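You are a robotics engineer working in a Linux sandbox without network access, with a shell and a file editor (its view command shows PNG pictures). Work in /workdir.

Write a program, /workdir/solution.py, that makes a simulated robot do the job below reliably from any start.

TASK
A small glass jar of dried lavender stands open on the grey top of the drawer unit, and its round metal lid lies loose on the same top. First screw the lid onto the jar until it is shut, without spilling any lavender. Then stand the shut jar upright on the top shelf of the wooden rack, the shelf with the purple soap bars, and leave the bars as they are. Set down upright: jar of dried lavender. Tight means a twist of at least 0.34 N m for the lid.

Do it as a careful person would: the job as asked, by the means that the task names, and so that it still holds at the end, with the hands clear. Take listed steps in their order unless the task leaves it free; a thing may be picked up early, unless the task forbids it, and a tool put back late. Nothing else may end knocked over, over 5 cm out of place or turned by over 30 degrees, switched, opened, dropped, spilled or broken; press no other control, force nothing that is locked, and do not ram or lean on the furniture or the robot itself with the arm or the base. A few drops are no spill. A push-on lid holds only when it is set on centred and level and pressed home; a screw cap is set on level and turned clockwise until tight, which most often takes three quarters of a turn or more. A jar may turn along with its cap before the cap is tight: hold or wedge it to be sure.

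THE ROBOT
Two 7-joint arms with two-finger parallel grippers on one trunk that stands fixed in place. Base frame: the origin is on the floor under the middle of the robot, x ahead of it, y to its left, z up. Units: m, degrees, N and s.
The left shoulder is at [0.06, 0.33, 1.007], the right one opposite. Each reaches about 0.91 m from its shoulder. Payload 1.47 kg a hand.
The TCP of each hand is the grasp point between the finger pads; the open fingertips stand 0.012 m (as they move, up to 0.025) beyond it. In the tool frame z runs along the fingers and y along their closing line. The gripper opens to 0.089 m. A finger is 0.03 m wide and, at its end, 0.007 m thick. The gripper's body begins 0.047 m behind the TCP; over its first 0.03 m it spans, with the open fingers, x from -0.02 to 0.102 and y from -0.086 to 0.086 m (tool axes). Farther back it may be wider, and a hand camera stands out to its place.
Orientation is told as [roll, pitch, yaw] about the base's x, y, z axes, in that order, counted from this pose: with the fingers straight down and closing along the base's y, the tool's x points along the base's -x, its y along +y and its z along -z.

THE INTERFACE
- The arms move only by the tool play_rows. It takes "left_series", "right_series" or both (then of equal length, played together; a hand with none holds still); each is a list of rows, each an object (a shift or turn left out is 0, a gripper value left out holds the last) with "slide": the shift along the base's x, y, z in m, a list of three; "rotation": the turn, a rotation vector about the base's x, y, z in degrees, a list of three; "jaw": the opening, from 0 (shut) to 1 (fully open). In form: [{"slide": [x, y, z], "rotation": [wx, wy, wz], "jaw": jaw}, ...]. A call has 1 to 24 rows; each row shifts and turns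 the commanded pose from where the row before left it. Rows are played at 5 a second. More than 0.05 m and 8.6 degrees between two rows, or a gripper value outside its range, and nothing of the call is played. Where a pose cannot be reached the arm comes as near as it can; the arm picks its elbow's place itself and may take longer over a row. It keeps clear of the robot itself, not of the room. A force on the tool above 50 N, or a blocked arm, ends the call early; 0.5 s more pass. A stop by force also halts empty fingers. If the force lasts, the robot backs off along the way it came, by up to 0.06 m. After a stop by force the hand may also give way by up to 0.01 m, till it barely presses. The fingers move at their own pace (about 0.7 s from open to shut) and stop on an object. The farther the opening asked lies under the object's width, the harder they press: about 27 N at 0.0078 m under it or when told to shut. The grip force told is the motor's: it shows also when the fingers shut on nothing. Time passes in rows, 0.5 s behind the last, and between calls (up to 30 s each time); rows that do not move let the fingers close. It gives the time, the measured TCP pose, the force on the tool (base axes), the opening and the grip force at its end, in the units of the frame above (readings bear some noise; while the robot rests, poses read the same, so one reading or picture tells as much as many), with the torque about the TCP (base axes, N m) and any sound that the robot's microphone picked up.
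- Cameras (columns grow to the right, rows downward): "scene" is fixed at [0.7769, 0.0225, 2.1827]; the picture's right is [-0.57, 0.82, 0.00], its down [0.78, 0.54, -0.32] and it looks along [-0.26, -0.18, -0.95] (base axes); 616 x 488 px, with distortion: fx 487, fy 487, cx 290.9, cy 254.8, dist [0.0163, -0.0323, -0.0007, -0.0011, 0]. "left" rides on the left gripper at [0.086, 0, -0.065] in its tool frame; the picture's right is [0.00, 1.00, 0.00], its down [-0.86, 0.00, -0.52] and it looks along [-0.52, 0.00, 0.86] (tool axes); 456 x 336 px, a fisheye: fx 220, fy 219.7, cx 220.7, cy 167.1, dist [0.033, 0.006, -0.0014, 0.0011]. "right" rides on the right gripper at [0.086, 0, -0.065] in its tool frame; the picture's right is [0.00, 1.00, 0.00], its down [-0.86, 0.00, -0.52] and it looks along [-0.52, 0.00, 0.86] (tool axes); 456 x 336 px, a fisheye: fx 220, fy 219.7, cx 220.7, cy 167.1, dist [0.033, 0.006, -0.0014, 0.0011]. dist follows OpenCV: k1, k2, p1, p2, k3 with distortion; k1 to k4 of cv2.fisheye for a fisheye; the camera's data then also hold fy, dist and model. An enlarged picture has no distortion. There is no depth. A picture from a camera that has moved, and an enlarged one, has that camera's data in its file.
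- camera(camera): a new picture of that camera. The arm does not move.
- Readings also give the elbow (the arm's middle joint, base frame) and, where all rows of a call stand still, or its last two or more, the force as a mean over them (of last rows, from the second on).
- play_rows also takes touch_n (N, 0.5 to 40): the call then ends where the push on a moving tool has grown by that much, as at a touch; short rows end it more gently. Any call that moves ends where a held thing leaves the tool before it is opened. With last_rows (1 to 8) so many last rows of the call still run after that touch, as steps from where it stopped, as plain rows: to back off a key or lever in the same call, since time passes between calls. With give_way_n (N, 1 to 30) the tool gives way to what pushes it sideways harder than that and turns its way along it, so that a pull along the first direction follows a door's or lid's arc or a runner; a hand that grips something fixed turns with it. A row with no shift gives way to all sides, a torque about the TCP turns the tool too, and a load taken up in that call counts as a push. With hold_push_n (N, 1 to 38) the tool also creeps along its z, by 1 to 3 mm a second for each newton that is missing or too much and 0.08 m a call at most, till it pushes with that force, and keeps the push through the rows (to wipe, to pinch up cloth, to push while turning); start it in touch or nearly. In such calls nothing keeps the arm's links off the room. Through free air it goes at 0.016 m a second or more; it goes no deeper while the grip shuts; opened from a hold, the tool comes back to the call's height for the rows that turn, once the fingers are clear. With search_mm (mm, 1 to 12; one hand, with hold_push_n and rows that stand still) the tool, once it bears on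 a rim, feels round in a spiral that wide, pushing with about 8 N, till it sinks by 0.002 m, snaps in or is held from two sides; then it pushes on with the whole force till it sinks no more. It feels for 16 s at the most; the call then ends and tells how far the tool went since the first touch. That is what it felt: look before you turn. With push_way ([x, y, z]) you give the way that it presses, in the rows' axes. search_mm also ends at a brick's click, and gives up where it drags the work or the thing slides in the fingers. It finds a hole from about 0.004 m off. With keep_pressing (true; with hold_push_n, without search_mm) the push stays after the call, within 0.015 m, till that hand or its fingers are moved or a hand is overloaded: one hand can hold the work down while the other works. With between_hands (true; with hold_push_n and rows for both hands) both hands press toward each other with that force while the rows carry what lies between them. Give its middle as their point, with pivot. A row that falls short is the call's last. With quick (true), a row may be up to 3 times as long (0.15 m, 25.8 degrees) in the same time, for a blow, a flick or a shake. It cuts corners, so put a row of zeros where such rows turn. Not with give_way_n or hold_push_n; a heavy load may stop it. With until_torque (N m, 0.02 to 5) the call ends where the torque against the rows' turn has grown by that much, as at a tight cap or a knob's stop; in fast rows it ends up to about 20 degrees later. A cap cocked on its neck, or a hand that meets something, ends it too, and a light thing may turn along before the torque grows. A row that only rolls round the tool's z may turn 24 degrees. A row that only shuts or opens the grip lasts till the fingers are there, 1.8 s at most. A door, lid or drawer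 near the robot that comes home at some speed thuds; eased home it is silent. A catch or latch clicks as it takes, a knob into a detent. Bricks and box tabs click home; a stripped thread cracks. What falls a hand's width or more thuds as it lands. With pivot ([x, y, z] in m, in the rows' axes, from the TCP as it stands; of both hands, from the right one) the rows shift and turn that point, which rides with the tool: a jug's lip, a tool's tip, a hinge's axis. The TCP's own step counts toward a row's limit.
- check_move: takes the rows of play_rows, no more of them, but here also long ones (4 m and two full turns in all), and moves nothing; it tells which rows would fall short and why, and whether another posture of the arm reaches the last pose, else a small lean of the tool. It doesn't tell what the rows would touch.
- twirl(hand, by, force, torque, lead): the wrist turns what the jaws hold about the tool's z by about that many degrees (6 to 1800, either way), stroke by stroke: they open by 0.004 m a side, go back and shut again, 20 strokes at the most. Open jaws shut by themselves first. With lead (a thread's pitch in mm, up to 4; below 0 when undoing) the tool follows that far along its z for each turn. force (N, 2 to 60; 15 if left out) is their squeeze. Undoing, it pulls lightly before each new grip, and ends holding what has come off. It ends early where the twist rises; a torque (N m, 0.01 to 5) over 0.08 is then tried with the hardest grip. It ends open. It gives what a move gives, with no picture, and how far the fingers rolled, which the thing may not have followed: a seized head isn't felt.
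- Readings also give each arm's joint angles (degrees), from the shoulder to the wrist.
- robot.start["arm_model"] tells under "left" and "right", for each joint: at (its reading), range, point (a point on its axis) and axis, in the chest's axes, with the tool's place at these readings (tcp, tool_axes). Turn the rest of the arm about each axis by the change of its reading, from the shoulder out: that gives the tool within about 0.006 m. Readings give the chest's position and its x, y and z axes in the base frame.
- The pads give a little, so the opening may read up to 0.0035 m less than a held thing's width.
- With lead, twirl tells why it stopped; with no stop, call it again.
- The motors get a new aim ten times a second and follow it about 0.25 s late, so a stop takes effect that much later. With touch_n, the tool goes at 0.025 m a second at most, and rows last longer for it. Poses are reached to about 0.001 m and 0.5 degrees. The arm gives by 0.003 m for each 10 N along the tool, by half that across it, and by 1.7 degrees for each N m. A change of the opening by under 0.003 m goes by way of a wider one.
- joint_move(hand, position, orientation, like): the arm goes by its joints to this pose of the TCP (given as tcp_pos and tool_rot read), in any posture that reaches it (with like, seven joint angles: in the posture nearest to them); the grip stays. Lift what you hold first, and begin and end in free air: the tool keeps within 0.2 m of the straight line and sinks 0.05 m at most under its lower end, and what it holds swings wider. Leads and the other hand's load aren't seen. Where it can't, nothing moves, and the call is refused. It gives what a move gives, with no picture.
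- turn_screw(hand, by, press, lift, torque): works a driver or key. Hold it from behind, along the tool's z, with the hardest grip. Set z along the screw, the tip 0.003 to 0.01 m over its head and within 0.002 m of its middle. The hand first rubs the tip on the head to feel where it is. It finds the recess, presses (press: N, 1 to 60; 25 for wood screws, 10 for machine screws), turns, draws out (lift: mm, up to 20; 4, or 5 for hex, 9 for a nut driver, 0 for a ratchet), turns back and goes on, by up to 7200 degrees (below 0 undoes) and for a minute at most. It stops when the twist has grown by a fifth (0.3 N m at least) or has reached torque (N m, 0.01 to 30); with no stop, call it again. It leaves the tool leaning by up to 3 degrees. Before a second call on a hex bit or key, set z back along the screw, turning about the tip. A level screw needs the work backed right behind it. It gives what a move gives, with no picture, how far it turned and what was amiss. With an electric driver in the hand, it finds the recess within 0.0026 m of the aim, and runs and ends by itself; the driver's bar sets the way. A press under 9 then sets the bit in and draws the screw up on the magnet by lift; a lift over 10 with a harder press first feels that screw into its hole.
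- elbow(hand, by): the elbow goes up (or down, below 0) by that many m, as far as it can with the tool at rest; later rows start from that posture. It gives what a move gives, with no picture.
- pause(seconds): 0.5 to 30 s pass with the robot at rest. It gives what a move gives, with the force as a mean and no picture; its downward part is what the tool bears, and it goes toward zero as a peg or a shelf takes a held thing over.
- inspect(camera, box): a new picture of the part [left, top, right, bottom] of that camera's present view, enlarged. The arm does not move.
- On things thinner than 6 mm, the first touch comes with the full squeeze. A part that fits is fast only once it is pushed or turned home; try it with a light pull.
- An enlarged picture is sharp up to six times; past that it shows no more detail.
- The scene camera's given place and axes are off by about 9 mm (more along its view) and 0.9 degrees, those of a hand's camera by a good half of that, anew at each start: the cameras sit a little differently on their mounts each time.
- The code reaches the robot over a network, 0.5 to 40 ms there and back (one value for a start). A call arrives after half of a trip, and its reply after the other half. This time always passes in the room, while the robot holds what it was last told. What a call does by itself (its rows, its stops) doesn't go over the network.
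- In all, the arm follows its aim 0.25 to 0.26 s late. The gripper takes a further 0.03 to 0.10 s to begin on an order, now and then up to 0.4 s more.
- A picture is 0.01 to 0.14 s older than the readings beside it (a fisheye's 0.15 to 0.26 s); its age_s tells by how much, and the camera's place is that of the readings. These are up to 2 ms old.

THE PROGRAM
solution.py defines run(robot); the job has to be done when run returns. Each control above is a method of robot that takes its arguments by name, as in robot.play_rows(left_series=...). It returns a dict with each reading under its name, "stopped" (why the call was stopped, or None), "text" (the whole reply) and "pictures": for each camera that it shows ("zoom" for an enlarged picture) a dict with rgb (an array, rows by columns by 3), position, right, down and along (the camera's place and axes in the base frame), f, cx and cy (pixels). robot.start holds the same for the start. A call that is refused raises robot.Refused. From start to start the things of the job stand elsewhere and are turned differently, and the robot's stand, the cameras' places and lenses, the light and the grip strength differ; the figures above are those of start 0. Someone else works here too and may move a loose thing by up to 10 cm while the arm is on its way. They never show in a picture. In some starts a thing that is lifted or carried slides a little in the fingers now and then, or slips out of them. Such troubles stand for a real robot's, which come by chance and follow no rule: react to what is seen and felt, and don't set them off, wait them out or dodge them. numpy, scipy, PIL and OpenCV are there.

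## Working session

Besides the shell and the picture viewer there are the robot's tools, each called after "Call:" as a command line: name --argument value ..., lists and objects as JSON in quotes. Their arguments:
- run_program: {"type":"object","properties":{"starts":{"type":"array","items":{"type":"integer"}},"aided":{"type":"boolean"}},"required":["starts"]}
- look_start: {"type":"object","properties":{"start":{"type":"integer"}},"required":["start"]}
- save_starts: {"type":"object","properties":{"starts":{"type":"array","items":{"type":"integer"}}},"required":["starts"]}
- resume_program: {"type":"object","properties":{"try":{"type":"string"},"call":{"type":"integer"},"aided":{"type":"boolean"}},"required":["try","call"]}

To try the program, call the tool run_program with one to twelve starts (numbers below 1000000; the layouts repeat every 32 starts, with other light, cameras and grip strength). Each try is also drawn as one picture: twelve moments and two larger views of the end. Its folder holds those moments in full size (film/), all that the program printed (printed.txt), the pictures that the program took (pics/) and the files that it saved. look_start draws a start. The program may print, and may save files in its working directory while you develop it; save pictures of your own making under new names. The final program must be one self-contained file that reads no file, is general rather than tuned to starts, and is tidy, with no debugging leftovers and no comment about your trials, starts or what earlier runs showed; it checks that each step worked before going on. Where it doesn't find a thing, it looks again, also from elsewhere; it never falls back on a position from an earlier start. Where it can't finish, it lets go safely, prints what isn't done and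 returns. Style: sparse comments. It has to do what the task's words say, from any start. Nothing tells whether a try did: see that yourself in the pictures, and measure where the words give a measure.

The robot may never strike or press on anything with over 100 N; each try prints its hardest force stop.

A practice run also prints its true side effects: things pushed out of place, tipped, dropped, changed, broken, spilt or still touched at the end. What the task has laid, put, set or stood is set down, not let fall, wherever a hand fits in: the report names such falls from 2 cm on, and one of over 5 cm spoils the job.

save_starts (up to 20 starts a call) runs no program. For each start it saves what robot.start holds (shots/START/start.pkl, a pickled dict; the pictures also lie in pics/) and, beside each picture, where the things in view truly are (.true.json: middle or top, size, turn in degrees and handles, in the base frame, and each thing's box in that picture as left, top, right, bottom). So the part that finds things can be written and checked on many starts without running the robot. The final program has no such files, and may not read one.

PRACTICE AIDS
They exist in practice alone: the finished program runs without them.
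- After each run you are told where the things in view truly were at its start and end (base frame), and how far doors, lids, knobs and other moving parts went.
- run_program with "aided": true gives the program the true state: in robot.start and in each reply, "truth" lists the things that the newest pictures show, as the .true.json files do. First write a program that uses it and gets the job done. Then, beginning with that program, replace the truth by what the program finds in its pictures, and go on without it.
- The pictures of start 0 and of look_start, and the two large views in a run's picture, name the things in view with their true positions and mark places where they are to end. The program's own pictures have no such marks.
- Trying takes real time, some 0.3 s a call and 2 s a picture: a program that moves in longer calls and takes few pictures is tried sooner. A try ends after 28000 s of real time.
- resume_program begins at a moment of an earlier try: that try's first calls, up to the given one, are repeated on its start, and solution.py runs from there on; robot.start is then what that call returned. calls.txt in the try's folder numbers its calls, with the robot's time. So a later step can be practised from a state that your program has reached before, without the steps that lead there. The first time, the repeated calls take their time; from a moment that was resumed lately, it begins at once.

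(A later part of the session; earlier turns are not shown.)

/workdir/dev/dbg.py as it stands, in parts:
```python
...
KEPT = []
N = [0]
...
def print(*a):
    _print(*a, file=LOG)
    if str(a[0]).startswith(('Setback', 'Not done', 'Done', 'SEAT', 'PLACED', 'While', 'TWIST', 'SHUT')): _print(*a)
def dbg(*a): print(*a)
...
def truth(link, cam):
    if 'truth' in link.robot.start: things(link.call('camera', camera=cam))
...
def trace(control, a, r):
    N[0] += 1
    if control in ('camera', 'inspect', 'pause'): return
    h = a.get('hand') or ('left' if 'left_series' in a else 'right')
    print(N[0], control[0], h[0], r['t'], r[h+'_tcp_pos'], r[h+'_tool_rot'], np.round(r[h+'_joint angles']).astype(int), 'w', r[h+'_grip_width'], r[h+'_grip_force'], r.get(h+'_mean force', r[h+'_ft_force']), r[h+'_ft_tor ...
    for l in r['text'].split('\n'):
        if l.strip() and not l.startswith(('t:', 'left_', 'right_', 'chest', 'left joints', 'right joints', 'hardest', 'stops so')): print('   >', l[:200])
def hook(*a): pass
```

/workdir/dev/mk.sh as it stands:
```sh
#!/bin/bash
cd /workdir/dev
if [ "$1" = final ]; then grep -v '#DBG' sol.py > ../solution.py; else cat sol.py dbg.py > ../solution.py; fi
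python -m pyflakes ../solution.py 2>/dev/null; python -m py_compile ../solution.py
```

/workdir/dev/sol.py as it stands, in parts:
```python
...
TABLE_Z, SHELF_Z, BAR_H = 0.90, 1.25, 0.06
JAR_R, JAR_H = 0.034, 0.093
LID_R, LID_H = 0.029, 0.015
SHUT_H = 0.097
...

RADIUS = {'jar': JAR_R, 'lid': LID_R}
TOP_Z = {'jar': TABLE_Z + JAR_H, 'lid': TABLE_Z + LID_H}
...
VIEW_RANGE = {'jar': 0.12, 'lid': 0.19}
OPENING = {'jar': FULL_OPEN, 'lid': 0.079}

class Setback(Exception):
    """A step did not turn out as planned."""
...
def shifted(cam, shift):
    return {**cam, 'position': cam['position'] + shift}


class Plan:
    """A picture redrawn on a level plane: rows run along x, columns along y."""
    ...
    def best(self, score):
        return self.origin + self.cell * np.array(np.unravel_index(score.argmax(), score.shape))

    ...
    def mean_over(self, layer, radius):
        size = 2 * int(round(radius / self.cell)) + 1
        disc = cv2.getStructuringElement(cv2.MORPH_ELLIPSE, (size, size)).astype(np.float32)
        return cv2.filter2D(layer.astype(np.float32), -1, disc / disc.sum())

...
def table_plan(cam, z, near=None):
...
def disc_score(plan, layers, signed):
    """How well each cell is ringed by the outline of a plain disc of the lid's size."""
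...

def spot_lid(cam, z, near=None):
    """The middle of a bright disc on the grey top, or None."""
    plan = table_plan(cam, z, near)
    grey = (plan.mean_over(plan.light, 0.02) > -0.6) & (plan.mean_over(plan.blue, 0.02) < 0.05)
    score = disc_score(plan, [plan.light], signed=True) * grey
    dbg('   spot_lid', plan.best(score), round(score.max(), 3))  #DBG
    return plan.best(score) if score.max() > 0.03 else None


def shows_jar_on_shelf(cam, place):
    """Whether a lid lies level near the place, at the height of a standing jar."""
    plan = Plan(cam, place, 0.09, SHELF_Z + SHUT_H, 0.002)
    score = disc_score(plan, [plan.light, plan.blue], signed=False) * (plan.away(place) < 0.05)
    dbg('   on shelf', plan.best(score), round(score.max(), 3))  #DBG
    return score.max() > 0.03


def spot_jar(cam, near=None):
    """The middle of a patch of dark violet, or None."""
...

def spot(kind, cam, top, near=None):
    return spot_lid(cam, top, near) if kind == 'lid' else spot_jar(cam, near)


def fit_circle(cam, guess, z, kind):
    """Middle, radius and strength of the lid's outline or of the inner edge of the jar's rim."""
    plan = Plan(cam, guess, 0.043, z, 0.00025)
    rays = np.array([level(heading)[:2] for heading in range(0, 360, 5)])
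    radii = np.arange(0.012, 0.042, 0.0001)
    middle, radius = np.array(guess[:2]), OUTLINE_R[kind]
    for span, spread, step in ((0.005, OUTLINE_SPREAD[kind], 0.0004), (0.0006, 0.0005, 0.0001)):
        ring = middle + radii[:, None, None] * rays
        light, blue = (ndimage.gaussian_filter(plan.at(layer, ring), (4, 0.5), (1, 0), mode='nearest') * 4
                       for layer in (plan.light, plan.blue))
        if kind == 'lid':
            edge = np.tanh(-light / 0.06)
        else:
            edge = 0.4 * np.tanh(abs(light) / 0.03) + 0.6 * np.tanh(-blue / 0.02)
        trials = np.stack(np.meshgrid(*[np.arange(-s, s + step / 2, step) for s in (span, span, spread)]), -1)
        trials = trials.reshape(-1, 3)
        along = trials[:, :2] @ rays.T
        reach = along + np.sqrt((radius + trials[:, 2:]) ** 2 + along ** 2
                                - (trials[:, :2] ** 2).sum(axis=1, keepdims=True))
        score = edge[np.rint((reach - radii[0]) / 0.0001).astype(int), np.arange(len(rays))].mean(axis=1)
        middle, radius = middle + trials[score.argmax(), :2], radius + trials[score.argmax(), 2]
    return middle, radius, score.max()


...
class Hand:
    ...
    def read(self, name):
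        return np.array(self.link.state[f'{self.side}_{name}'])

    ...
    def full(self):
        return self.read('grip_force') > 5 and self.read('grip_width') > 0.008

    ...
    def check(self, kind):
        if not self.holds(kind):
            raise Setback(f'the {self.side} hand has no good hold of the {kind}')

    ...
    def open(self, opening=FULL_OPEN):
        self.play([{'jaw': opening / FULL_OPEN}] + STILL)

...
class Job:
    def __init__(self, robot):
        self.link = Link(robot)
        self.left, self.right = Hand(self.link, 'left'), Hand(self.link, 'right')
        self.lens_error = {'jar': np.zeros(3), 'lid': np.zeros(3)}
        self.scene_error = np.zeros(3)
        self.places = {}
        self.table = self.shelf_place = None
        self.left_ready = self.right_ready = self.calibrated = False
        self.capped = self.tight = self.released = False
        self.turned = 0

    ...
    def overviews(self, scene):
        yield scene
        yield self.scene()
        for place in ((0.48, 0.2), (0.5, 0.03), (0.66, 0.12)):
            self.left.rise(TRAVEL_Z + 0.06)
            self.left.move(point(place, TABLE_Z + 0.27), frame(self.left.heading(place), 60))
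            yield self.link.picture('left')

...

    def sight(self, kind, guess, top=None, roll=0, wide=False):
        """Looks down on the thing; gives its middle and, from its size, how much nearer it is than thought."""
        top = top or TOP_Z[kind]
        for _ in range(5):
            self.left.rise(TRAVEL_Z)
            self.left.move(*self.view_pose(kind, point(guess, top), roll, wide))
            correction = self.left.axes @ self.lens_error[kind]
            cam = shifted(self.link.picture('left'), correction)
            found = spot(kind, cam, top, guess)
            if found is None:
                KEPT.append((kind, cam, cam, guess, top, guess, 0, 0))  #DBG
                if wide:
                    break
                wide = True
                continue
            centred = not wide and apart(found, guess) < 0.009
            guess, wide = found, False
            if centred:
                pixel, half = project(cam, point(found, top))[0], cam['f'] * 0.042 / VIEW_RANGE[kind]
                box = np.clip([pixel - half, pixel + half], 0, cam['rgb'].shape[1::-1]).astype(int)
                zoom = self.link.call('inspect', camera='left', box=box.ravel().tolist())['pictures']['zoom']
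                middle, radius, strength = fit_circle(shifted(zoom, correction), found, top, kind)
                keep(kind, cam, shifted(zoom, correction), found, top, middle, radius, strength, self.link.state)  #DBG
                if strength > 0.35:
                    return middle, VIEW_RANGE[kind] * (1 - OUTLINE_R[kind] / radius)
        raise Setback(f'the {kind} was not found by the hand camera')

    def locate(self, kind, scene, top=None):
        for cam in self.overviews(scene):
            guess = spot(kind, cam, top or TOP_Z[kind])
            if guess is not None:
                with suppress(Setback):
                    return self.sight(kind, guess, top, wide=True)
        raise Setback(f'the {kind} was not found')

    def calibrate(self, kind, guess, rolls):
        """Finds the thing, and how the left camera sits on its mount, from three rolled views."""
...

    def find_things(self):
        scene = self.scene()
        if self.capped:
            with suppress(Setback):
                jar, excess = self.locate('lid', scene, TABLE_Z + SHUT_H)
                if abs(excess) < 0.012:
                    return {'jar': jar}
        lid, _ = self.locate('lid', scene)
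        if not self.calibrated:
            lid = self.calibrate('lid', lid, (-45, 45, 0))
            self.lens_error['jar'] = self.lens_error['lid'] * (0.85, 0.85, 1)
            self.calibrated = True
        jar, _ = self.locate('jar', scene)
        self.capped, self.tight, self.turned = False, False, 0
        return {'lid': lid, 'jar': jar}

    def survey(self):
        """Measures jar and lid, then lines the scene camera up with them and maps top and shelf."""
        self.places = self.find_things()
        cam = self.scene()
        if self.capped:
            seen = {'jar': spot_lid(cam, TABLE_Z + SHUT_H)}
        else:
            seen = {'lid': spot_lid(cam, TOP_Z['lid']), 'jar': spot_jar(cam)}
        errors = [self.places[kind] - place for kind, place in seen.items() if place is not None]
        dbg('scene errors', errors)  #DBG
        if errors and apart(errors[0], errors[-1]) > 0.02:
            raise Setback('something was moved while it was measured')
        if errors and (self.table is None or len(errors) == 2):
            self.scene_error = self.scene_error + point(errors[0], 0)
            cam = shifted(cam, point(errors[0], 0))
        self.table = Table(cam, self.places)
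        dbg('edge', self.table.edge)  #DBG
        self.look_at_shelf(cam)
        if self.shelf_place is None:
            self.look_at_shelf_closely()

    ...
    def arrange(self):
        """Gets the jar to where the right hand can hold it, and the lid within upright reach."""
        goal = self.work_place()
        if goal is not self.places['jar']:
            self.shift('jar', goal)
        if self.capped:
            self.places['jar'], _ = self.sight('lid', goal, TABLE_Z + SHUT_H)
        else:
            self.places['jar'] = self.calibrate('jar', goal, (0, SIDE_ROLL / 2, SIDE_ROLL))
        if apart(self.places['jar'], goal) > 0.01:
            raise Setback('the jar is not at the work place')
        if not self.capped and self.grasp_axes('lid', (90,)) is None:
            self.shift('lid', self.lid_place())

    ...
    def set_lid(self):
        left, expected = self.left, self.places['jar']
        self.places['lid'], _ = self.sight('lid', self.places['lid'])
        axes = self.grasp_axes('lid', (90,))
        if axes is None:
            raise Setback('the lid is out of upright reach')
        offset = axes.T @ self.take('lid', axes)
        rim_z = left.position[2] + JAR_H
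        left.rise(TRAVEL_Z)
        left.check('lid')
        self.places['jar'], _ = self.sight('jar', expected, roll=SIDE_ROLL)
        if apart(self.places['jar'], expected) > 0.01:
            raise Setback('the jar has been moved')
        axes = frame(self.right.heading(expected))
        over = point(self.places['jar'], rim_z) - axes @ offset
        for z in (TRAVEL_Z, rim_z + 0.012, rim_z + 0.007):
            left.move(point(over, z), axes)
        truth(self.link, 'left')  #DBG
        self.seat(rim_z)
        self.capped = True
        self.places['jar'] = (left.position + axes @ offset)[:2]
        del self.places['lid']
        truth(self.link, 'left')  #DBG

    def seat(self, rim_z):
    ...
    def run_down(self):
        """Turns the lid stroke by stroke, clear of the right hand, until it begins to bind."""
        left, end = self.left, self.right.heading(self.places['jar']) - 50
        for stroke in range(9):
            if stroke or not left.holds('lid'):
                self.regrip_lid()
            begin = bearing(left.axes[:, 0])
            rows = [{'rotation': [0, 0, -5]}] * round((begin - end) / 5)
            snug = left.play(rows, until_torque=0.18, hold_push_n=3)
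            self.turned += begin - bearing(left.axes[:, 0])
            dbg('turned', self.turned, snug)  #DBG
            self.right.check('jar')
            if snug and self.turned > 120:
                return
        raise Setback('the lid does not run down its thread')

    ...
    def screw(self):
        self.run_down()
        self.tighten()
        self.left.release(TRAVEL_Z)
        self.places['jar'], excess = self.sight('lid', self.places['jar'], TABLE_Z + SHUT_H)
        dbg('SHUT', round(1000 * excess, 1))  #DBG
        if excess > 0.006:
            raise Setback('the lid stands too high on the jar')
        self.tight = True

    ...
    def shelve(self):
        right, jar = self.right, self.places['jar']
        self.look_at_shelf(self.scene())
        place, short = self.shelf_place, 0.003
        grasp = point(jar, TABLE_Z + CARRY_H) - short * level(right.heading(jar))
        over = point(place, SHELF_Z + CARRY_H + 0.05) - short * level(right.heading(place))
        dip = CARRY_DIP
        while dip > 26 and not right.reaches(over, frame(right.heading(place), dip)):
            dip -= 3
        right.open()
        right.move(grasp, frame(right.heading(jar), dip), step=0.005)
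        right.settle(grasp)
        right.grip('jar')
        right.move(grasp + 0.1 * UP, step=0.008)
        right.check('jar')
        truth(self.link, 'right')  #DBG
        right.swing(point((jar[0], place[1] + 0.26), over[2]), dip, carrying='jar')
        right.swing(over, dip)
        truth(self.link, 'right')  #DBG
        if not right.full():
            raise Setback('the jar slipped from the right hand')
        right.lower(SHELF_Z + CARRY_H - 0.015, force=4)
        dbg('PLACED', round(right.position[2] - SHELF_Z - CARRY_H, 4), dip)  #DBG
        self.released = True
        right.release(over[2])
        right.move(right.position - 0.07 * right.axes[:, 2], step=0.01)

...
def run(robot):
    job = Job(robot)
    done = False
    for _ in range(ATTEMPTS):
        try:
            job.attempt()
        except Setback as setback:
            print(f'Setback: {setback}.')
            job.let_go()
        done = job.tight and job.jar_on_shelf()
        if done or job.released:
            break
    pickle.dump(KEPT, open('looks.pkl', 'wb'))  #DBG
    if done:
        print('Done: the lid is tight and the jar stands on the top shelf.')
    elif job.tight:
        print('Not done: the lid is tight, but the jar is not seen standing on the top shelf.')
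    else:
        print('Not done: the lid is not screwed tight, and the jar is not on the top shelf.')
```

View /workdir/dev/t.png

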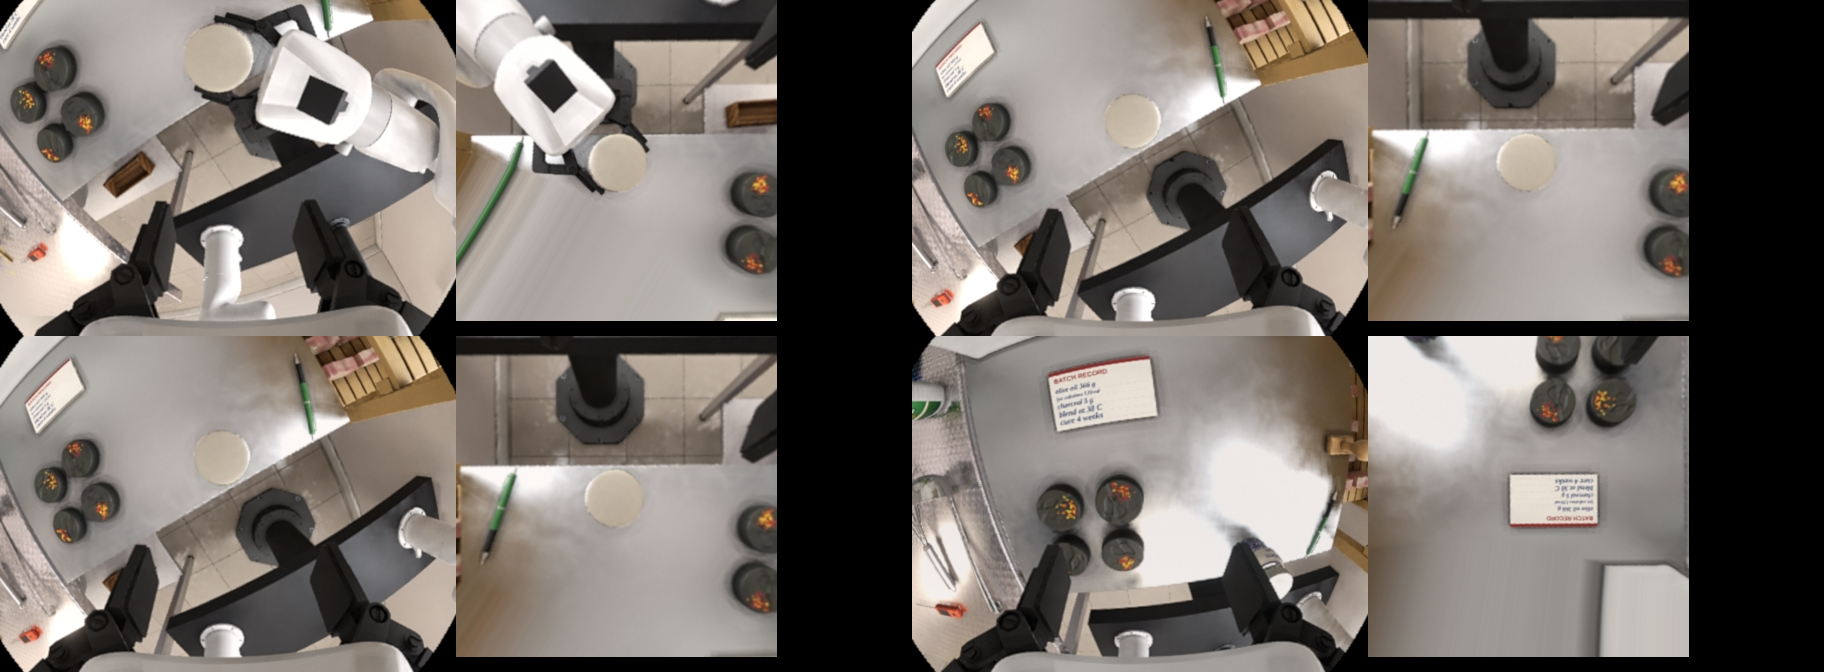

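```bash
cd /workdir/dev; python - <<'EOF'
s=open('sol.py').read()
def rep(a,b):
    global s
    assert s.count(a)==1,(s.count(a),a)
    s=s.replace(a,b)
a=s.index("RADIUS = {'jar'"); b=s.index("OPENING = {")
s=s[:a]+'''# 'cap' is the lid once it sits on the jar.
RADIUS = {'jar': JAR_R, 'lid': LID_R}
TOP_Z = {'jar': TABLE_Z + JAR_H, 'lid': TABLE_Z + LID_H, 'cap': TABLE_Z + SHUT_H}
OUTLINE_R = {'jar': 0.0228, 'lid': 0.0286, 'cap': 0.0286}
OUTLINE_SPREAD = {'jar': 0.0008, 'lid': 0.0032, 'cap': 0.002}
VIEW_RANGE = {'jar': 0.12, 'lid': 0.19, 'cap': 0.19}
'''+s[b:]
a=s.index("def spot_lid("); b=s.index("def shows_jar_on_shelf")
s=s[:a]+'''def spot_lid(cam, kind, near=None):
    """The middle of a pale disc on the grey top, or None."""
    plan = table_plan(cam, TOP_Z[kind], near)
    grey = (plan.mean_over(plan.light, 0.02) > -0.6) & (plan.mean_over(plan.blue, 0.02) < 0.05)
    if kind == 'lid':
        score = disc_score(plan, [plan.light], signed=True) * grey
    else:
        score = disc_score(plan, [plan.light, 2 * plan.blue], signed=False) * grey
    dbg('   spot', kind, plan.best(score), round(score.max(), 3))  #DBG
    SPOTS.append((kind, cam, near, TRUTH[0]))  #DBG
    return plan.best(score) if score.max() > 0.03 else None


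'''+s[b:]
rep('''def spot(kind, cam, top, near=None):
    return spot_lid(cam, top, near) if kind == 'lid' else spot_jar(cam, near)


def fit_circle(cam, guess, z, kind):''','''def spot(kind, cam, near=None):
    return spot_jar(cam, near) if kind == 'jar' else spot_lid(cam, kind, near)


def fit_circle(kind, cam, guess):''')
rep("plan = Plan(cam, guess, 0.043, z, 0.00025)","plan = Plan(cam, guess, 0.043, TOP_Z[kind], 0.00025)")
rep('''            edge = np.tanh(-light / 0.06)
        else:''','''            edge = np.tanh(-light / 0.06)
        elif kind == 'cap':
            edge = np.tanh(np.maximum(abs(light) / 0.06, blue / 0.015))
        else:''')
rep("self.lens_error = {'jar': np.zeros(3), 'lid': np.zeros(3)}","self.lens_error = dict.fromkeys(TOP_Z, np.zeros(3))")
rep("def sight(self, kind, guess, top=None, roll=0, wide=False):","def sight(self, kind, guess, roll=0, wide=False):")
rep("top = top or TOP_Z[kind]","top = TOP_Z[kind]")
rep("found = spot(kind, cam, top, guess)","found = spot(kind, cam, guess)")
rep("fit_circle(shifted(zoom, correction), found, top, kind)","fit_circle(kind, shifted(zoom, correction), found)")
rep('''    def locate(self, kind, scene, top=None):
        for cam in self.overviews(scene):
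            guess = spot(kind, cam, top or TOP_Z[kind])
            if guess is not None:
                with suppress(Setback):
                    return self.sight(kind, guess, top, wide=True)
''','''    def locate(self, kind, scene):
        for cam in self.overviews(scene):
            guess = spot(kind, cam)
            if guess is not None:
                with suppress(Setback):
                    return self.sight(kind, guess, wide=True)[0]
''')
a=s.index("    def find_things(self):"); b=s.index("    def survey(self):")
s=s[:a]+'''    def find_things(self):
        scene = self.scene()
        if self.capped:
            try:
                return {'jar': self.locate('cap', scene)}
            except Setback:
                if self.tight:
                    raise
        lid = self.locate('lid', scene)
        if not self.calibrated:
            lid = self.calibrate('lid', lid, (-45, 45, 0))
            error = self.lens_error['lid']
            self.lens_error.update(cap=error, jar=error * (0.85, 0.85, 1))
            self.calibrated = True
        jar = self.locate('jar', scene)
        self.capped, self.turned = False, 0
        return {'lid': lid, 'jar': jar}

'''+s[b:]
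rep('''        if self.capped:
            seen = {'jar': spot_lid(cam, TABLE_Z + SHUT_H)}
        else:
            seen = {'lid': spot_lid(cam, TOP_Z['lid']), 'jar': spot_jar(cam)}
''','''        seen = {'jar': spot('cap', cam)} if self.capped else {kind: spot(kind, cam) for kind in ('lid', 'jar')}
''')
rep("self.sight('lid', goal, TABLE_Z + SHUT_H)","self.sight('cap', goal)")
rep("self.sight('lid', self.places['jar'], TABLE_Z + SHUT_H)","self.sight('cap', self.places['jar'])")
rep("pickle.dump(KEPT, open('looks.pkl', 'wb'))  #DBG","pickle.dump(KEPT, open('looks.pkl', 'wb')); pickle.dump(SPOTS, open('spots.pkl', 'wb'))  #DBG")
# fault hooks
rep("        left.check('lid')\n        self.places['jar'], _ = self.sight('jar'","        left.check('lid')\n        hook('lid in hand')  #DBG\n        self.places['jar'], _ = self.sight('jar'")
rep("        del self.places['lid']\n","        del self.places['lid']\n        hook('seated')  #DBG\n")
rep("            self.right.check('jar')\n            if snug","            self.right.check('jar')\n            hook('stroke')  #DBG\n            if snug")
rep("        right.check('jar')\n        truth(self.link, 'right')  #DBG\n","        right.check('jar')\n        truth(self.link, 'right')  #DBG\n        hook('lifted')  #DBG\n")
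rep("        if not right.full():\n","        hook('over shelf')  #DBG\n        if not right.full():\n")
open('sol.py','w').write(s)
d=open('dbg.py').read()
d=d.replace("def hook(*a): pass","""SPOTS, TRUTH = [], [None]
FAULTS = []
def hook(name):
    if name in FAULTS:
        FAULTS.remove(name); raise Setback('INJECTED ' + name)""")
d=d.replace("    N[0] += 1\n","    N[0] += 1\n    if control == 'camera': TRUTH[0] = {t['name'][:3]: t['centre'] for t in r.get('truth') or [] if t['name'].startswith(('jar', 'lid'))}\n")
open('dbg.py','w').write(d)
EOF
./mk.sh; echo "FAULTS += ['lid in hand', 'seated', 'stroke', 'lifted', 'over shelf']" >> ../solution.py; grep -n "SHUT_H\|top" sol.py | grep -v '"""' | cut -c1-140
```

```text
15:SHUT_H = 0.097
21:SIDE_ROLL = 110  # keeps a held lid over the top while the camera is over the jar
29:TOP_Z = {'jar': TABLE_Z + JAR_H, 'lid': TABLE_Z + LID_H, 'cap': TABLE_Z + SHUT_H}
223:    plan = Plan(cam, place, 0.09, SHELF_Z + SHUT_H, 0.002)
283:            raise Setback('the grey top is not in view')
385:            stopped = self.link.call('play_rows', **series, **options)['stopped']
386:            if stopped and ('as was asked' in stopped or 'amount asked' in stopped):
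388:            if stopped:
389:                raise Setback(f'the {self.side} hand was stopped: {stopped}')
439:        stopped = self.link.call('joint_move', hand=self.side, position=position.tolist(),
440:                                 orientation=orientation.tolist(), like=angles.tolist())['stopped']
441:        if stopped:
442:            raise Setback(f'the {self.side} arm was stopped: {stopped}')
529:        top = TOP_Z[kind]
532:            self.left.move(*self.view_pose(kind, point(guess, top), roll, wide))
537:                KEPT.append((kind, cam, cam, guess, top, guess, 0, 0))  #DBG
545:                pixel, half = project(cam, point(found, top))[0], cam['f'] * 0.042 / VIEW_RANGE[kind]
549:                keep(kind, cam, shifted(zoom, correction), found, top, middle, radius, strength, self.link.state)  #DBG
632:            raise Setback('no free place was seen on the top shelf')
813:        grasp, axes = point(jar, TABLE_Z + SHUT_H + 0.006), frame(self.right.heading(jar) + 50)
963:        print('Done: the lid is tight and the jar stands on the top shelf.')
965:        print('Not done: the lid is tight, but the jar is not seen standing on the top shelf.')
967:        print('Not done: the lid is not screwed tight, and the jar is not on the top shelf.')
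```

Call:
run_program --starts '[211,215,216,197]' --aided true

```text
start 211: the program ran to its end; ended at 560 s after 416 calls; force stops 0; side effects: none; picture: runs/024_start211/film.png
truly, at the start (base frame, m): jar of lavender middle [0.488, 0.072, 0.946], turned 52.0 degrees; top shelf of the curing rack top [0.74, -0.325, 1.25], turned -90.0 degrees; lavender soap bar middle [0.552, -0.36, 1.281], turned -95.0 degrees; lavender soap bar middle [0.623, -0.361, 1.281], turned -90.0 degrees; charcoal swirl soap bar middle [0.556, -0.358, 1.031], turned -91.0 degrees; charcoal swirl soap bar middle [0.55, -0.247, 1.031], turned -92.0 degrees; charcoal swirl soap bar middle [0.63, -0.36, 1.031], turned -85.0 degrees; charcoal swirl soap bar middle [0.622, -0.247, 1.031], turned -84.0 degrees; lavender soap bar middle [0.697, -0.254, 1.281], turned -95.0 degrees; round charcoal soap middle [0.54, 0.366, 0.912], turned -90.0 degrees; round charcoal soap middle [0.54, 0.282, 0.912], turned -20.0 degrees; charcoal swirl soap bar middle [0.699, -0.254, 1.031], turned -87.0 degrees; round charcoal soap middle [0.62, 0.358, 0.912], turned 50.0 degrees; round charcoal soap middle [0.62, 0.274, 0.912], turned 120.0 degrees
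truly, at the end (base frame, m): jar of lavender middle [0.609, -0.244, 1.296], turned 24.0 degrees; top shelf of the curing rack top [0.74, -0.325, 1.25], turned -90.0 degrees; lid middle [0.609, -0.244, 1.339], turned 37.0 degrees; lavender soap bar middle [0.552, -0.36, 1.281], turned -95.0 degrees; lavender soap bar middle [0.623, -0.361, 1.281], turned -90.0 degrees; lavender soap bar middle [0.697, -0.254, 1.281], turned -95.0 degrees; lavender soap bar middle [0.776, -0.253, 1.281], turned -93.0 degrees; lavender soap bar middle [0.78, -0.36, 1.281], turned -90.0 degrees; lavender soap bar middle [0.845, -0.25, 1.281], turned -88.0 degrees; round charcoal soap middle [0.54, 0.366, 0.912], turned -90.0 degrees; round charcoal soap middle [0.54, 0.282, 0.912], turned -20.0 degrees; lavender soap bar middle [0.86, -0.36, 1.28], turned -90.0 degrees; charcoal swirl soap bar middle [0.55, -0.247, 1.031], turned -92.0 degrees; charcoal swirl soap bar middle [0.622, -0.247, 1.031], turned -84.0 degrees; round charcoal soap middle [0.62, 0.358, 0.912], turned 50.0 degrees; charcoal swirl soap bar middle [0.63, -0.36, 1.031], turned -85.0 degrees
truly, parts that move: top base unit drawer slides from 0 (shut) to 475 (open) mm: 0 at the start, 0 to 0 on the way, 0 at the end; second base unit drawer slides from 0 (shut) to 475 (open) mm: 0 at the start, 0 to 0 on the way, 0 at the end
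Setback: the jar touched something while it was carried.
Setback: INJECTED lid in hand.
SEAT 0 -0.1
SEAT slid -8.8
Setback: INJECTED seated.
Setback: INJECTED stroke.
TWIST 0.53 249
SHUT 2.6
Setback: the right hand has no good hold of the jar.
Setback: INJECTED lifted.
Setback: INJECTED over shelf.
PLACED 0.0124 35
Done: the lid is tight and the jar stands on the top shelf.

start 215: the program ran to its end; ended at 737 s after 566 calls; force stops 1, the hardest at 55 N; side effects: none; picture: runs/024_start215/film.png
truly, at the start (base frame, m): jar of lavender middle [0.672, 0.138, 0.946], turned 39.0 degrees; top shelf of the curing rack top [0.69, -0.325, 1.25], turned -90.0 degrees; lavender soap bar middle [0.502, -0.36, 1.281], turned -95.0 degrees; lavender soap bar middle [0.573, -0.361, 1.281], turned -90.0 degrees; charcoal swirl soap bar middle [0.506, -0.358, 1.031], turned -91.0 degrees; charcoal swirl soap bar middle [0.5, -0.247, 1.031], turned -92.0 degrees; charcoal swirl soap bar middle [0.58, -0.36, 1.031], turned -85.0 degrees; charcoal swirl soap bar middle [0.572, -0.247, 1.031], turned -84.0 degrees; lavender soap bar middle [0.647, -0.254, 1.281], turned -95.0 degrees; round charcoal soap middle [0.49, 0.367, 0.912], turned -20.0 degrees; round charcoal soap middle [0.49, 0.451, 0.912], turned -90.0 degrees; charcoal swirl soap bar middle [0.649, -0.254, 1.031], turned -87.0 degrees; round charcoal soap middle [0.57, 0.359, 0.912], turned 120.0 degrees; lavender soap bar middle [0.73, -0.36, 1.281], turned -90.0 degrees; lavender soap bar middle [0.726, -0.253, 1.281], turned -93.0 degrees; round charcoal soap middle [0.57, 0.443, 0.912], turned 50.0 degrees
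truly, at the end (base frame, m): jar of lavender middle [0.477, 0.199, 0.946], turned 33.0 degrees; top shelf of the curing rack top [0.69, -0.325, 1.25], turned -90.0 degrees; lid middle [0.477, 0.199, 0.989], turned 79.0 degrees; charcoal swirl soap bar middle [0.5, -0.247, 1.031], turned -92.0 degrees; round charcoal soap middle [0.49, 0.367, 0.912], turned -20.0 degrees; pen middle [0.47, 0.001, 0.905], turned -20.0 degrees; charcoal swirl soap bar middle [0.572, -0.247, 1.031], turned -84.0 degrees; lavender soap bar middle [0.502, -0.36, 1.281], turned -95.0 degrees; round charcoal soap middle [0.49, 0.451, 0.912], turned -90.0 degrees; charcoal swirl soap bar middle [0.506, -0.358, 1.031], turned -91.0 degrees; round charcoal soap middle [0.57, 0.359, 0.912], turned 120.0 degrees; round charcoal soap middle [0.57, 0.443, 0.912], turned 50.0 degrees; lavender soap bar middle [0.573, -0.361, 1.281], turned -90.0 degrees; lavender soap bar middle [0.647, -0.254, 1.281], turned -95.0 degrees; charcoal swirl soap bar middle [0.58, -0.36, 1.031], turned -85.0 degrees; charcoal swirl soap bar middle [0.649, -0.254, 1.031], turned -87.0 degrees
truly, parts that move: top base unit drawer slides from 0 (shut) to 475 (open) mm: 0 at the start, 0 to 0 on the way, 0 at the end; second base unit drawer slides from 0 (shut) to 475 (open) mm: 0 at the start, 0 to 0 on the way, 0 at the end; spray bottle of alcohol trigger turns from 0 (shut) to 20 (open) degrees: -0 at the start, -0 to -0 on the way, -0 at the end; thermometer's on/off key slides from 0 (shut) to 2 (open) mm: -0 at the start, -0 to -0 on the way, -0 at the end
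Setback: the jar touched something while it was carried.
Setback: INJECTED lid in hand.
SEAT 0 -10.9
Setback: INJECTED seated.
Setback: INJECTED stroke.
TWIST 0.47 249
SHUT 1.3
Setback: the right hand has no good hold of the jar.
Setback: INJECTED lifted.
Setback: the right hand was stopped: stopped in row 13 (right hand): the held thing left the tool; the commanded pose is now the measured one.
Setback: the cap was not found.
Setback: the left hand has no good hold of the jar.
Setback: the right hand was stopped: stopped in row 12 (right hand): the held thing left the tool; the commanded pose is now the measured one.
Not done: the lid is tight, but the jar is not seen standing on the top shelf.

start 216: the program ran to its end; ended at 667 s after 486 calls; force stops 0; side effects: none; picture: runs/024_start216/film.png
truly, at the start (base frame, m): jar of lavender middle [0.494, 0.139, 0.946], turned -156.0 degrees; top shelf of the curing rack top [0.69, -0.325, 1.25], turned -90.0 degrees; lavender soap bar middle [0.502, -0.36, 1.281], turned -95.0 degrees; lavender soap bar middle [0.573, -0.361, 1.281], turned -90.0 degrees; charcoal swirl soap bar middle [0.506, -0.358, 1.031], turned -91.0 degrees; charcoal swirl soap bar middle [0.5, -0.247, 1.031], turned -92.0 degrees; charcoal swirl soap bar middle [0.58, -0.36, 1.031], turned -85.0 degrees; charcoal swirl soap bar middle [0.572, -0.247, 1.031], turned -84.0 degrees; lavender soap bar middle [0.647, -0.254, 1.281], turned -95.0 degrees; round charcoal soap middle [0.524, 0.306, 0.912], turned -20.0 degrees; round charcoal soap middle [0.524, 0.39, 0.912], turned -90.0 degrees; charcoal swirl soap bar middle [0.649, -0.254, 1.031], turned -87.0 degrees; lavender soap bar middle [0.73, -0.36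, 1.281], turned -90.0 degrees; lavender soap bar middle [0.726, -0.253, 1.281], turned -93.0 degrees; round charcoal soap middle [0.604, 0.298, 0.912], turned 120.0 degrees; round charcoal soap middle [0.604, 0.382, 0.912], turned 50.0 degrees
truly, at the end (base frame, m): jar of lavender middle [0.556, -0.245, 1.296], turned 150.0 degrees; top shelf of the curing rack top [0.69, -0.325, 1.25], turned -90.0 degrees; lid middle [0.556, -0.245, 1.339], turned 79.0 degrees; lavender soap bar middle [0.502, -0.36, 1.281], turned -95.0 degrees; lavender soap bar middle [0.573, -0.361, 1.281], turned -90.0 degrees; lavender soap bar middle [0.647, -0.254, 1.281], turned -95.0 degrees; lavender soap bar middle [0.726, -0.253, 1.281], turned -93.0 degrees; lavender soap bar middle [0.73, -0.36, 1.281], turned -90.0 degrees; lavender soap bar middle [0.795, -0.25, 1.281], turned -88.0 degrees; round charcoal soap middle [0.524, 0.306, 0.912], turned -20.0 degrees; round charcoal soap middle [0.524, 0.39, 0.912], turned -90.0 degrees; lavender soap bar middle [0.81, -0.36, 1.28], turned -90.0 degrees; charcoal swirl soap bar middle [0.5, -0.247, 1.031], turned -92.0 degrees; charcoal swirl soap bar middle [0.572, -0.247, 1.031], turned -84.0 degrees; charcoal swirl soap bar middle [0.506, -0.358, 1.031], turned -91.0 degrees; round charcoal soap middle [0.604, 0.298, 0.912], turned 120.0 degrees
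truly, parts that move: top base unit drawer slides from 0 (shut) to 475 (open) mm: 0 at the start, 0 to 0 on the way, 0 at the end; second base unit drawer slides from 0 (shut) to 475 (open) mm: 0 at the start, 0 to 0 on the way, 0 at the end; spray bottle of alcohol trigger turns from 0 (shut) to 20 (open) degrees: -0 at the start, -0 to -0 on the way, -0 at the end
Setback: the jar touched something while it was carried.
Setback: INJECTED lid in hand.
SEAT 0 -14.6
SEAT 1 -14.5
Setback: the left hand felt nothing to set its load on.
SEAT 0 -1.0
SEAT 1 -8.9
Setback: INJECTED seated.
Setback: INJECTED stroke.
TWIST 0.48 249
SHUT 1.3
Setback: INJECTED lifted.
While letting go: the left hand was stopped: stopped in row 3 (right hand): the held thing left the tool; the commanded pose is now the measured one.
Setback: the left hand has no good hold of the jar.
Setback: INJECTED over shelf.
PLACED -0.0001 35
Done: the lid is tight and the jar stands on the top shelf.

start 197: the program ran to its end; ended at 564 s after 407 calls; force stops 0; side effects: lavender jar was dropped, not set down; jar of lavender was let fall 12 cm into its place; picture: runs/024_start197/film.png
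truly, at the start (base frame, m): jar of lavender middle [0.626, 0.233, 0.946], turned -91.0 degrees; top shelf of the curing rack top [0.89, -0.325, 1.25], turned -90.0 degrees; lavender soap bar middle [0.702, -0.36, 1.281], turned -95.0 degrees; charcoal swirl soap bar middle [0.706, -0.358, 1.031], turned -91.0 degrees; charcoal swirl soap bar middle [0.7, -0.247, 1.031], turned -92.0 degrees
truly, at the end (base frame, m): jar of lavender middle [0.674, 0.154, 0.946], turned -84.0 degrees; top shelf of the curing rack top [0.89, -0.325, 1.25], turned -90.0 degrees; lid middle [0.674, 0.154, 0.989], turned 98.0 degrees; round charcoal soap middle [0.69, 0.34, 0.912], turned -20.0 degrees; charcoal swirl soap bar middle [0.7, -0.247, 1.031], turned -92.0 degrees
truly, parts that move: top base unit drawer slides from 0 (shut) to 475 (open) mm: 0 at the start, 0 to 0 on the way, 0 at the end; second base unit drawer slides from 0 (shut) to 475 (open) mm: 0 at the start, 0 to 0 on the way, 0 at the end; spray bottle of alcohol trigger turns from 0 (shut) to 20 (open) degrees: -0 at the start, -0 to -0 on the way, -0 at the end
Setback: INJECTED lid in hand.
SEAT 0 -8.5
Setback: INJECTED seated.
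Setback: INJECTED stroke.
TWIST 0.47 249
SHUT 0.7
Setback: the right hand was stopped: stopped in row 14 (right hand): the held thing left the tool; the commanded pose is now the measured one.
Setback: INJECTED lifted.
Setback: the right hand has no good hold of the jar.
While letting go: the left hand was stopped: stopped in row 3 (right hand): the held thing left the tool; the commanded pose is now the measured one.
Setback: the jar is out of reach.
Setback: the jar is out of reach.
Setback: the jar is out of reach.
Setback: the jar is out of reach.
Not done: the lid is tight, but the jar is not seen standing on the top shelf.
```

```bash
cd /workdir/runs; c() { cut -c1-175 | sed -E 's/\[ *-?[0-9]+( +-?[0-9]+){6}\] //'; }; for s in 197 215; do echo "=== $s"; grep -E -B5 'Setback: the (right|left) hand|While' 024_start$s/log.txt | grep -v -E 'shelf place|^--' | c; done
```

```text
=== 197
246 p r 358.6 [0.6469, 0.2267, 0.9453] [0.4, 81.9, -136.6] w 0.0886 0.0 [0.21, -0.19, -0.25] [0.01, 0.01, 0.04]
247 p r 360.3 [0.6486, 0.2278, 0.9646] [-0.3, 55.2, -136.9] w 0.0886 0.1 [0.15, 0.18, -0.13] [0.01, -0.01, -0.01]
248 p r 361.8 [0.6488, 0.2278, 0.9645] [-0.3, 55.2, -136.9] w 0.0654 28.1 [0.1, 0.1, -0.2] [-0.04, -0.02, -0.01]
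249 p r 365.1 [0.6488, 0.2282, 1.0588] [0.0, 55.2, -136.7] w 0.0 22.0 [-0.3, 0.5, 1.2] [-0.04, 0.0, -0.02]
   > stopped in row 14 (right hand): the held thing left the tool; the commanded pose is now the measured one
Setback: the right hand was stopped: stopped in row 14 (right hand): the held thing left the tool; the commanded pose is now the measured one.
343 p r 493.5 [0.6509, 0.2176, 1.0642] [-0.6, 55.2, -138.0] w 0.0669 28.2 [-0.06, 0.01, -1.66] [-0.04, -0.01, -0.03]
      T jar [0.653, 0.22, 1.046] yaw -98.0 tilt 0 [1.0, 1.093]
      T lid [0.653, 0.22, 1.089] yaw 84.0 tilt 0 [1.081, 1.096]
345 j r 494.5 [0.6564, 0.1763, 1.126] [0.2, 55.3, -139.7] w 0.0564 0.1 [0.4, 0.4, 0.4] [0.0, -0.02, 0.01]
   > heard: thud
Setback: the right hand has no good hold of the jar.
346 p l 495.5 [0.3592, 0.3302, 1.2111] [0.0, 0.1, 180.0] w 0.0887 0.0 [0.21, 0.34, -0.03] [0.0, 0.01, 0.01]
   > stopped in row 3 (right hand): the held thing left the tool; the commanded pose is now the measured one
While letting go: the left hand was stopped: stopped in row 3 (right hand): the held thing left the tool; the commanded pose is now the measured one.
=== 215
244 p r 335.9 [0.4525, 0.1664, 0.9451] [-0.5, 81.8, -129.1] w 0.0888 0.1 [0.06, -0.05, -0.08] [-0.01, -0.01, 0.02]
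245 p r 337.6 [0.4531, 0.1681, 0.9639] [0.1, 55.1, -128.1] w 0.0888 0.0 [0.03, 0.05, -0.02] [-0.02, 0.01, 0.0]
246 p r 339.1 [0.453, 0.1683, 0.964] [0.0, 55.1, -128.1] w 0.0655 27.8 [0.12, 0.25, 0.01] [-0.01, 0.01, 0.02]
247 p r 342.6 [0.4529, 0.1687, 1.065] [0.0, 55.1, -128.2] w 0.0568 26.9 [0.21, 0.41, -1.76] [-0.05, 0.0, -0.02]
Setback: the right hand has no good hold of the jar.
400 p r 530.0 [0.4561, 0.174, 0.9451] [-0.4, 81.8, -129.0] w 0.0887 0.1 [0.16, -0.02, 0.0] [0.01, 0.02, 0.0]
401 p r 531.7 [0.458, 0.1752, 0.9634] [0.0, 55.0, -128.2] w 0.0887 0.1 [-0.2, -0.11, 0.02] [0.01, -0.02, -0.06]
402 p r 533.3 [0.4581, 0.1752, 0.9635] [0.1, 55.1, -128.2] w 0.0664 28.0 [-0.11, 0.08, 0.19] [-0.01, 0.02, -0.03]
403 p r 536.2 [0.4574, 0.1759, 1.0491] [0.0, 55.4, -128.1] w 0.0004 21.9 [0.5, -0.2, 0.4] [-0.05, 0.02, 0.03]
   > stopped in row 13 (right hand): the held thing left the tool; the commanded pose is now the measured one
Setback: the right hand was stopped: stopped in row 13 (right hand): the held thing left the tool; the commanded pose is now the measured one.
shift jar [0.7119 0.3355] [0.6634 0.0977] [0.455 0.1  ] False [ 0.5     0.0042 -0.866 ] [0.866  0.0073 0.5   ]
490 p l 643.6 [0.7113, 0.3362, 1.0392] [0.2, 29.8, -179.4] w 0.0884 0.0 [0.48, 0.49, -0.09] [0.0, 0.02, 0.0]
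491 p l 644.7 [0.7123, 0.3358, 1.0402] [0.2, 29.8, -179.4] w 0.0884 0.0 [0.18, -0.1, 0.08] [0.0, -0.01, -0.01]
492 p l 648.6 [0.712, 0.3356, 0.9702] [0.2, 29.8, -179.5] w 0.0884 0.0 [0.17, 0.18, -0.09] [0.01, -0.01, 0.02]
493 p l 650.3 [0.712, 0.3356, 0.9703] [0.2, 29.8, -179.5] w 0.0 22.6 [0.11, 0.16, 0.21] [-0.02, 0.05, -0.01]
Setback: the left hand has no good hold of the jar.
553 p r 720.0 [0.4535, 0.1757, 0.9638] [-0.2, 55.2, -128.0] w 0.089 0.0 [-0.02, 0.45, -0.58] [-0.03, 0.01, -0.03]
554 p r 721.2 [0.4548, 0.1764, 0.964] [-0.2, 55.2, -128.0] w 0.089 0.1 [0.1, -0.03, 0.25] [0.01, 0.0, 0.02]
555 p r 722.7 [0.4547, 0.1766, 0.964] [-0.2, 55.2, -128.0] w 0.0654 28.0 [0.19, 0.03, -0.29] [0.01, 0.0, 0.0]
556 p r 725.6 [0.4549, 0.1756, 1.0456] [0.0, 55.1, -127.8] w 0.0001 22.7 [-0.4, -0.5, 0.0] [-0.02, 0.01, -0.02]
   > stopped in row 12 (right hand): the held thing left the tool; the commanded pose is now the measured one
Setback: the right hand was stopped: stopped in row 12 (right hand): the held thing left the tool; the commanded pose is now the measured one.
```

```bash
cd /workdir; sed -n 340,347p runs/024_start197/calls.txt; cat > solution.py <<'EOF'
def run(robot):
    def show(r0):
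        r = robot.camera(camera='right')
        p = r0['right_tcp_pos']
        for t in r.get('truth') or []:
            if t['name'].startswith('jar'): print(r0['t'], p, r0['right_grip_width'], r0['right_grip_force'], 'rel', [round(a - b, 4) for a, b in zip(t['centre'], p)], t['tilt'], r0['stopped'])
    for k in range(10):
        r = robot.play_rows(right_series=[{'slide': [0.0, -0.003, 0.004]}] * 3)
        show(r)
        if r['stopped']: break
EOF
```

```text
340 486.7 s play_rows
341 488.4 s play_rows
342 490.0 s play_rows
343 493.5 s play_rows
344 493.5 s camera
345 494.5 s joint_move
346 495.5 s play_rows
347 497.2 s play_rows
```

Call:
resume_program --try "024_start197" --call 344 --aided true

```text
start 197: the program ran to its end; ended at 499 s after 8 calls; force stops 0; side effects: lavender jar tipped; lavender jar was dropped, not set down; picture: runs/025_start197/film.png
truly, at the start (base frame, m): jar of lavender middle [0.626, 0.233, 0.946], turned -91.0 degrees; top shelf of the curing rack top [0.89, -0.325, 1.25], turned -90.0 degrees; lavender soap bar middle [0.702, -0.36, 1.281], turned -95.0 degrees; charcoal swirl soap bar middle [0.706, -0.358, 1.031], turned -91.0 degrees; charcoal swirl soap bar middle [0.7, -0.247, 1.031], turned -92.0 degrees
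truly, at the end (base frame, m): jar of lavender middle [0.625, 0.268, 0.934], turned -159.0 degrees; top shelf of the curing rack top [0.89, -0.325, 1.25], turned -90.0 degrees; lid middle [0.61, 0.308, 0.934], turned 22.0 degrees; round charcoal soap middle [0.69, 0.34, 0.912], turned -20.0 degrees; round charcoal soap middle [0.77, 0.332, 0.912], turned 120.0 degrees; pen middle [0.67, -0.026, 0.905], turned -20.0 degrees; round charcoal soap middle [0.69, 0.424, 0.912], turned -90.0 degrees; round charcoal soap middle [0.77, 0.416, 0.912], turned 50.0 degrees; rubber stamp middle [0.82, -0.036, 0.939], turned -90.0 degrees; pad of batch records middle [0.91, 0.334, 0.904], turned -90.0 degrees; top base unit drawer middle [0.837, 0.17, 0.779], slid to 0.0 (shut 0.0, open 0.475); charcoal swirl soap bar middle [0.7, -0.247, 1.031], turned -92.0 degrees; ladle middle [0.71, 0.57, 0.944], turned 0.0 degrees
truly, parts that move: top base unit drawer slides from 0 (shut) to 475 (open) mm: 0 at the start, 0 to 0 on the way, 0 at the end; second base unit drawer slides from 0 (shut) to 475 (open) mm: 0 at the start, 0 to 0 on the way, 0 at the end
494.6 [0.6513, 0.2077, 1.0756] 0.0669 28.5 rel [0.0017, 0.0023, -0.0176] 0 None
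495.8 [0.6511, 0.1992, 1.0888] 0.0669 27.5 rel [0.0019, 0.0018, -0.0178] 0 None
496.9 [0.6518, 0.1903, 1.1] 0.0669 28.0 rel [0.0022, 0.0017, -0.018] 0 None
498.9 [0.6509, 0.1815, 1.1125] 0.0 20.5 rel [-0.0259, 0.0865, -0.1785] 90 stopped in row 3 (right hand): the held thing left the tool; the commanded pose is now the measured one
```

```bash
cd /workdir/runs; c() { cut -c1-175 | sed -E 's/\[ *-?[0-9]+( +-?[0-9]+){6}\] //'; }; grep -B9 -A3 'While' 024_start216/log.txt | c; grep -A60 'While' 024_start216/log.txt | grep -m2 ' T ' ; echo; grep -B14 -A3 -m1 'SEAT 0 -14' 024_start216/log.txt | c; echo; grep -B4 -A2 'above 50\|force on the tool exceeded\|50 N' 024_start215/log.txt | c | head -12; grep -h 'heard' 02[0-4]*/log.txt | sort | uniq -c; grep -l heard 02[0-4]*/log.txt
```

```text
310 p r 434.8 [0.4445, 0.1347, 0.9638] [-0.5, 55.2, -129.8] w 0.0888 0.1 [0.11, 0.3, -0.39] [-0.03, -0.03, 0.01]
311 p r 436.3 [0.4445, 0.1351, 0.9638] [-0.4, 55.2, -129.6] w 0.0675 27.7 [0.1, -0.27, 0.14] [0.01, 0.02, 0.01]
312 p r 439.8 [0.4524, 0.128, 1.0637] [-0.4, 55.1, -130.6] w 0.0675 27.9 [0.15, -0.03, -1.79] [0.24, 0.25, 0.62]
      T jar [0.454, 0.132, 1.047] yaw -161.0 tilt 0 [1.0, 1.093]
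      T lid [0.454, 0.132, 1.089] yaw 128.0 tilt 0 [1.082, 1.097]
Setback: INJECTED lifted.
314 p l 442.3 [0.3604, 0.3283, 1.2111] [0.1, -0.3, 179.8] w 0.0819 0.0 [-0.05, -0.23, 0.19] [0.03, -0.02, -0.01]
   > heard: thud
   > stopped in row 3 (right hand): the held thing left the tool; the commanded pose is now the measured one
While letting go: the left hand was stopped: stopped in row 3 (right hand): the held thing left the tool; the commanded pose is now the measured one.
315 p r 444.0 [0.4428, 0.1368, 1.0656] [0.1, 55.5, -129.3] w 0.0886 0.1 [-0.18, -0.03, -0.11] [-0.01, 0.0, -0.02]
316 p r 446.9 [0.4005, 0.0858, 1.1304] [0.1, 55.5, -129.3] w 0.0886 0.1 [0.15, -0.2, -0.15] [-0.02, 0.01, 0.04]
317 j r 448.2 [0.378, 0.0332, 1.1406] [-0.3, 41.8, -131.3] w 0.0886 0.1 [-0.1, -0.4, 0.3] [0.01, -0.02, -0.02]
      T jar [0.519, 0.069, 0.946] yaw -164.0 tilt 0 [0.9, 0.993]
      T lid [0.519, 0.069, 0.989] yaw 125.0 tilt 0 [0.982, 0.997]

121 p l 165.2 [0.5943, 0.0479, 0.925] [0.3, -0.1, 167.2] w 0.0569 28.0 [0.04, -0.02, 0.03] [0.01, -0.02, 0.01]
122 p l 167.8 [0.5958, 0.0481, 1.0404] [0.3, -0.1, 167.2] w 0.0569 27.9 [-0.23, -0.22, 0.34] [-0.02, -0.03, -0.01]
123 p l 171.3 [0.4373, 0.0701, 1.0567] [-0.1, 0.2, -96.6] w 0.0569 26.9 [0.12, 0.27, -0.17] [-0.03, 0.0, 0.01]
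   spot_jar [0.4455 0.1435] 0.994
   fit jar [0.4459 0.1406] [0.4453 0.1394] 0.0229 0.86
      T jar [0.446, 0.141, 0.946] yaw -158.0 tilt 0 [0.9, 0.993]
      T lid [0.437, 0.07, 1.048] yaw 5.0 tilt 1 [1.04, 1.056]
126 p l 173.3 [0.4464, 0.1404, 1.0395] [0.0, -0.1, -128.9] w 0.0562 26.1 [0.24, 0.16, -0.19] [0.0, 0.03, 0.01]
127 p l 174.4 [0.4454, 0.1393, 1.0303] [0.0, -0.1, -129.4] w 0.0562 26.9 [0.17, -0.05, 0.0] [0.0, -0.01, -0.04]
128 p l 175.5 [0.4452, 0.1396, 1.0252] [0.0, -0.1, -129.4] w 0.0562 26.2 [0.12, -0.05, 0.21] [0.02, 0.0, 0.0]
      T jar [0.446, 0.141, 0.946] yaw -158.0 tilt 0 [0.9, 0.993]
      T lid [0.445, 0.14, 1.023] yaw -28.0 tilt 2 [1.014, 1.031]
130 p l 178.1 [0.4468, 0.1392, 1.0034] [-0.1, -0.1, -129.4] w 0.0562 26.4 [0.1, -0.5, 0.5] [0.03, -0.03, -0.02]
   > stopped in row 10 (left hand): the force on the tool changed by as much as was asked; the commanded pose now lies on the row's line, as far along as the tool got
SEAT 0 -14.6
131 p l 179.8 [0.4457, 0.1384, 1.0094] [0.0, -0.1, -129.4] w 0.0562 26.2 [-0.14, -0.22, 0.14] [-0.02, -0.02, -0.02]
133 p l 182.2 [0.4459, 0.1386, 1.0035] [-0.1, -0.1, -129.4] w 0.0562 26.7 [-1.0, 1.0, 0.1] [0.05, -0.01, -0.02]
   > stopped in row 4 (left hand): the force on the tool changed by as much as was asked; the commanded pose now lies on the row's line, as far along as the tool got

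      2    > heard: thud
024_start197/log.txt
024_start216/log.txt
```

```bash
cd /workdir; cat > solution.py <<'EOF'
def run(robot):
    def show(r0):
        r = robot.camera(camera='right')
        p = r0['right_tcp_pos']
        for t in r.get('truth') or []:
            if t['name'].startswith('jar'): print(r0['t'], p, r0['right_grip_width'], r0['right_grip_force'], r0['right_ft_force'], r0['right_ft_torque'], 'rel', [round(a - b, 4) for a, b in zip(t['centre'], p)], t['yaw'], t['tilt'], r0['stopped'], 'thud' in r0['text'])
    for k in range(7):
        show(robot.pause(seconds=0.5))
EOF
```

```text
(no output)
```

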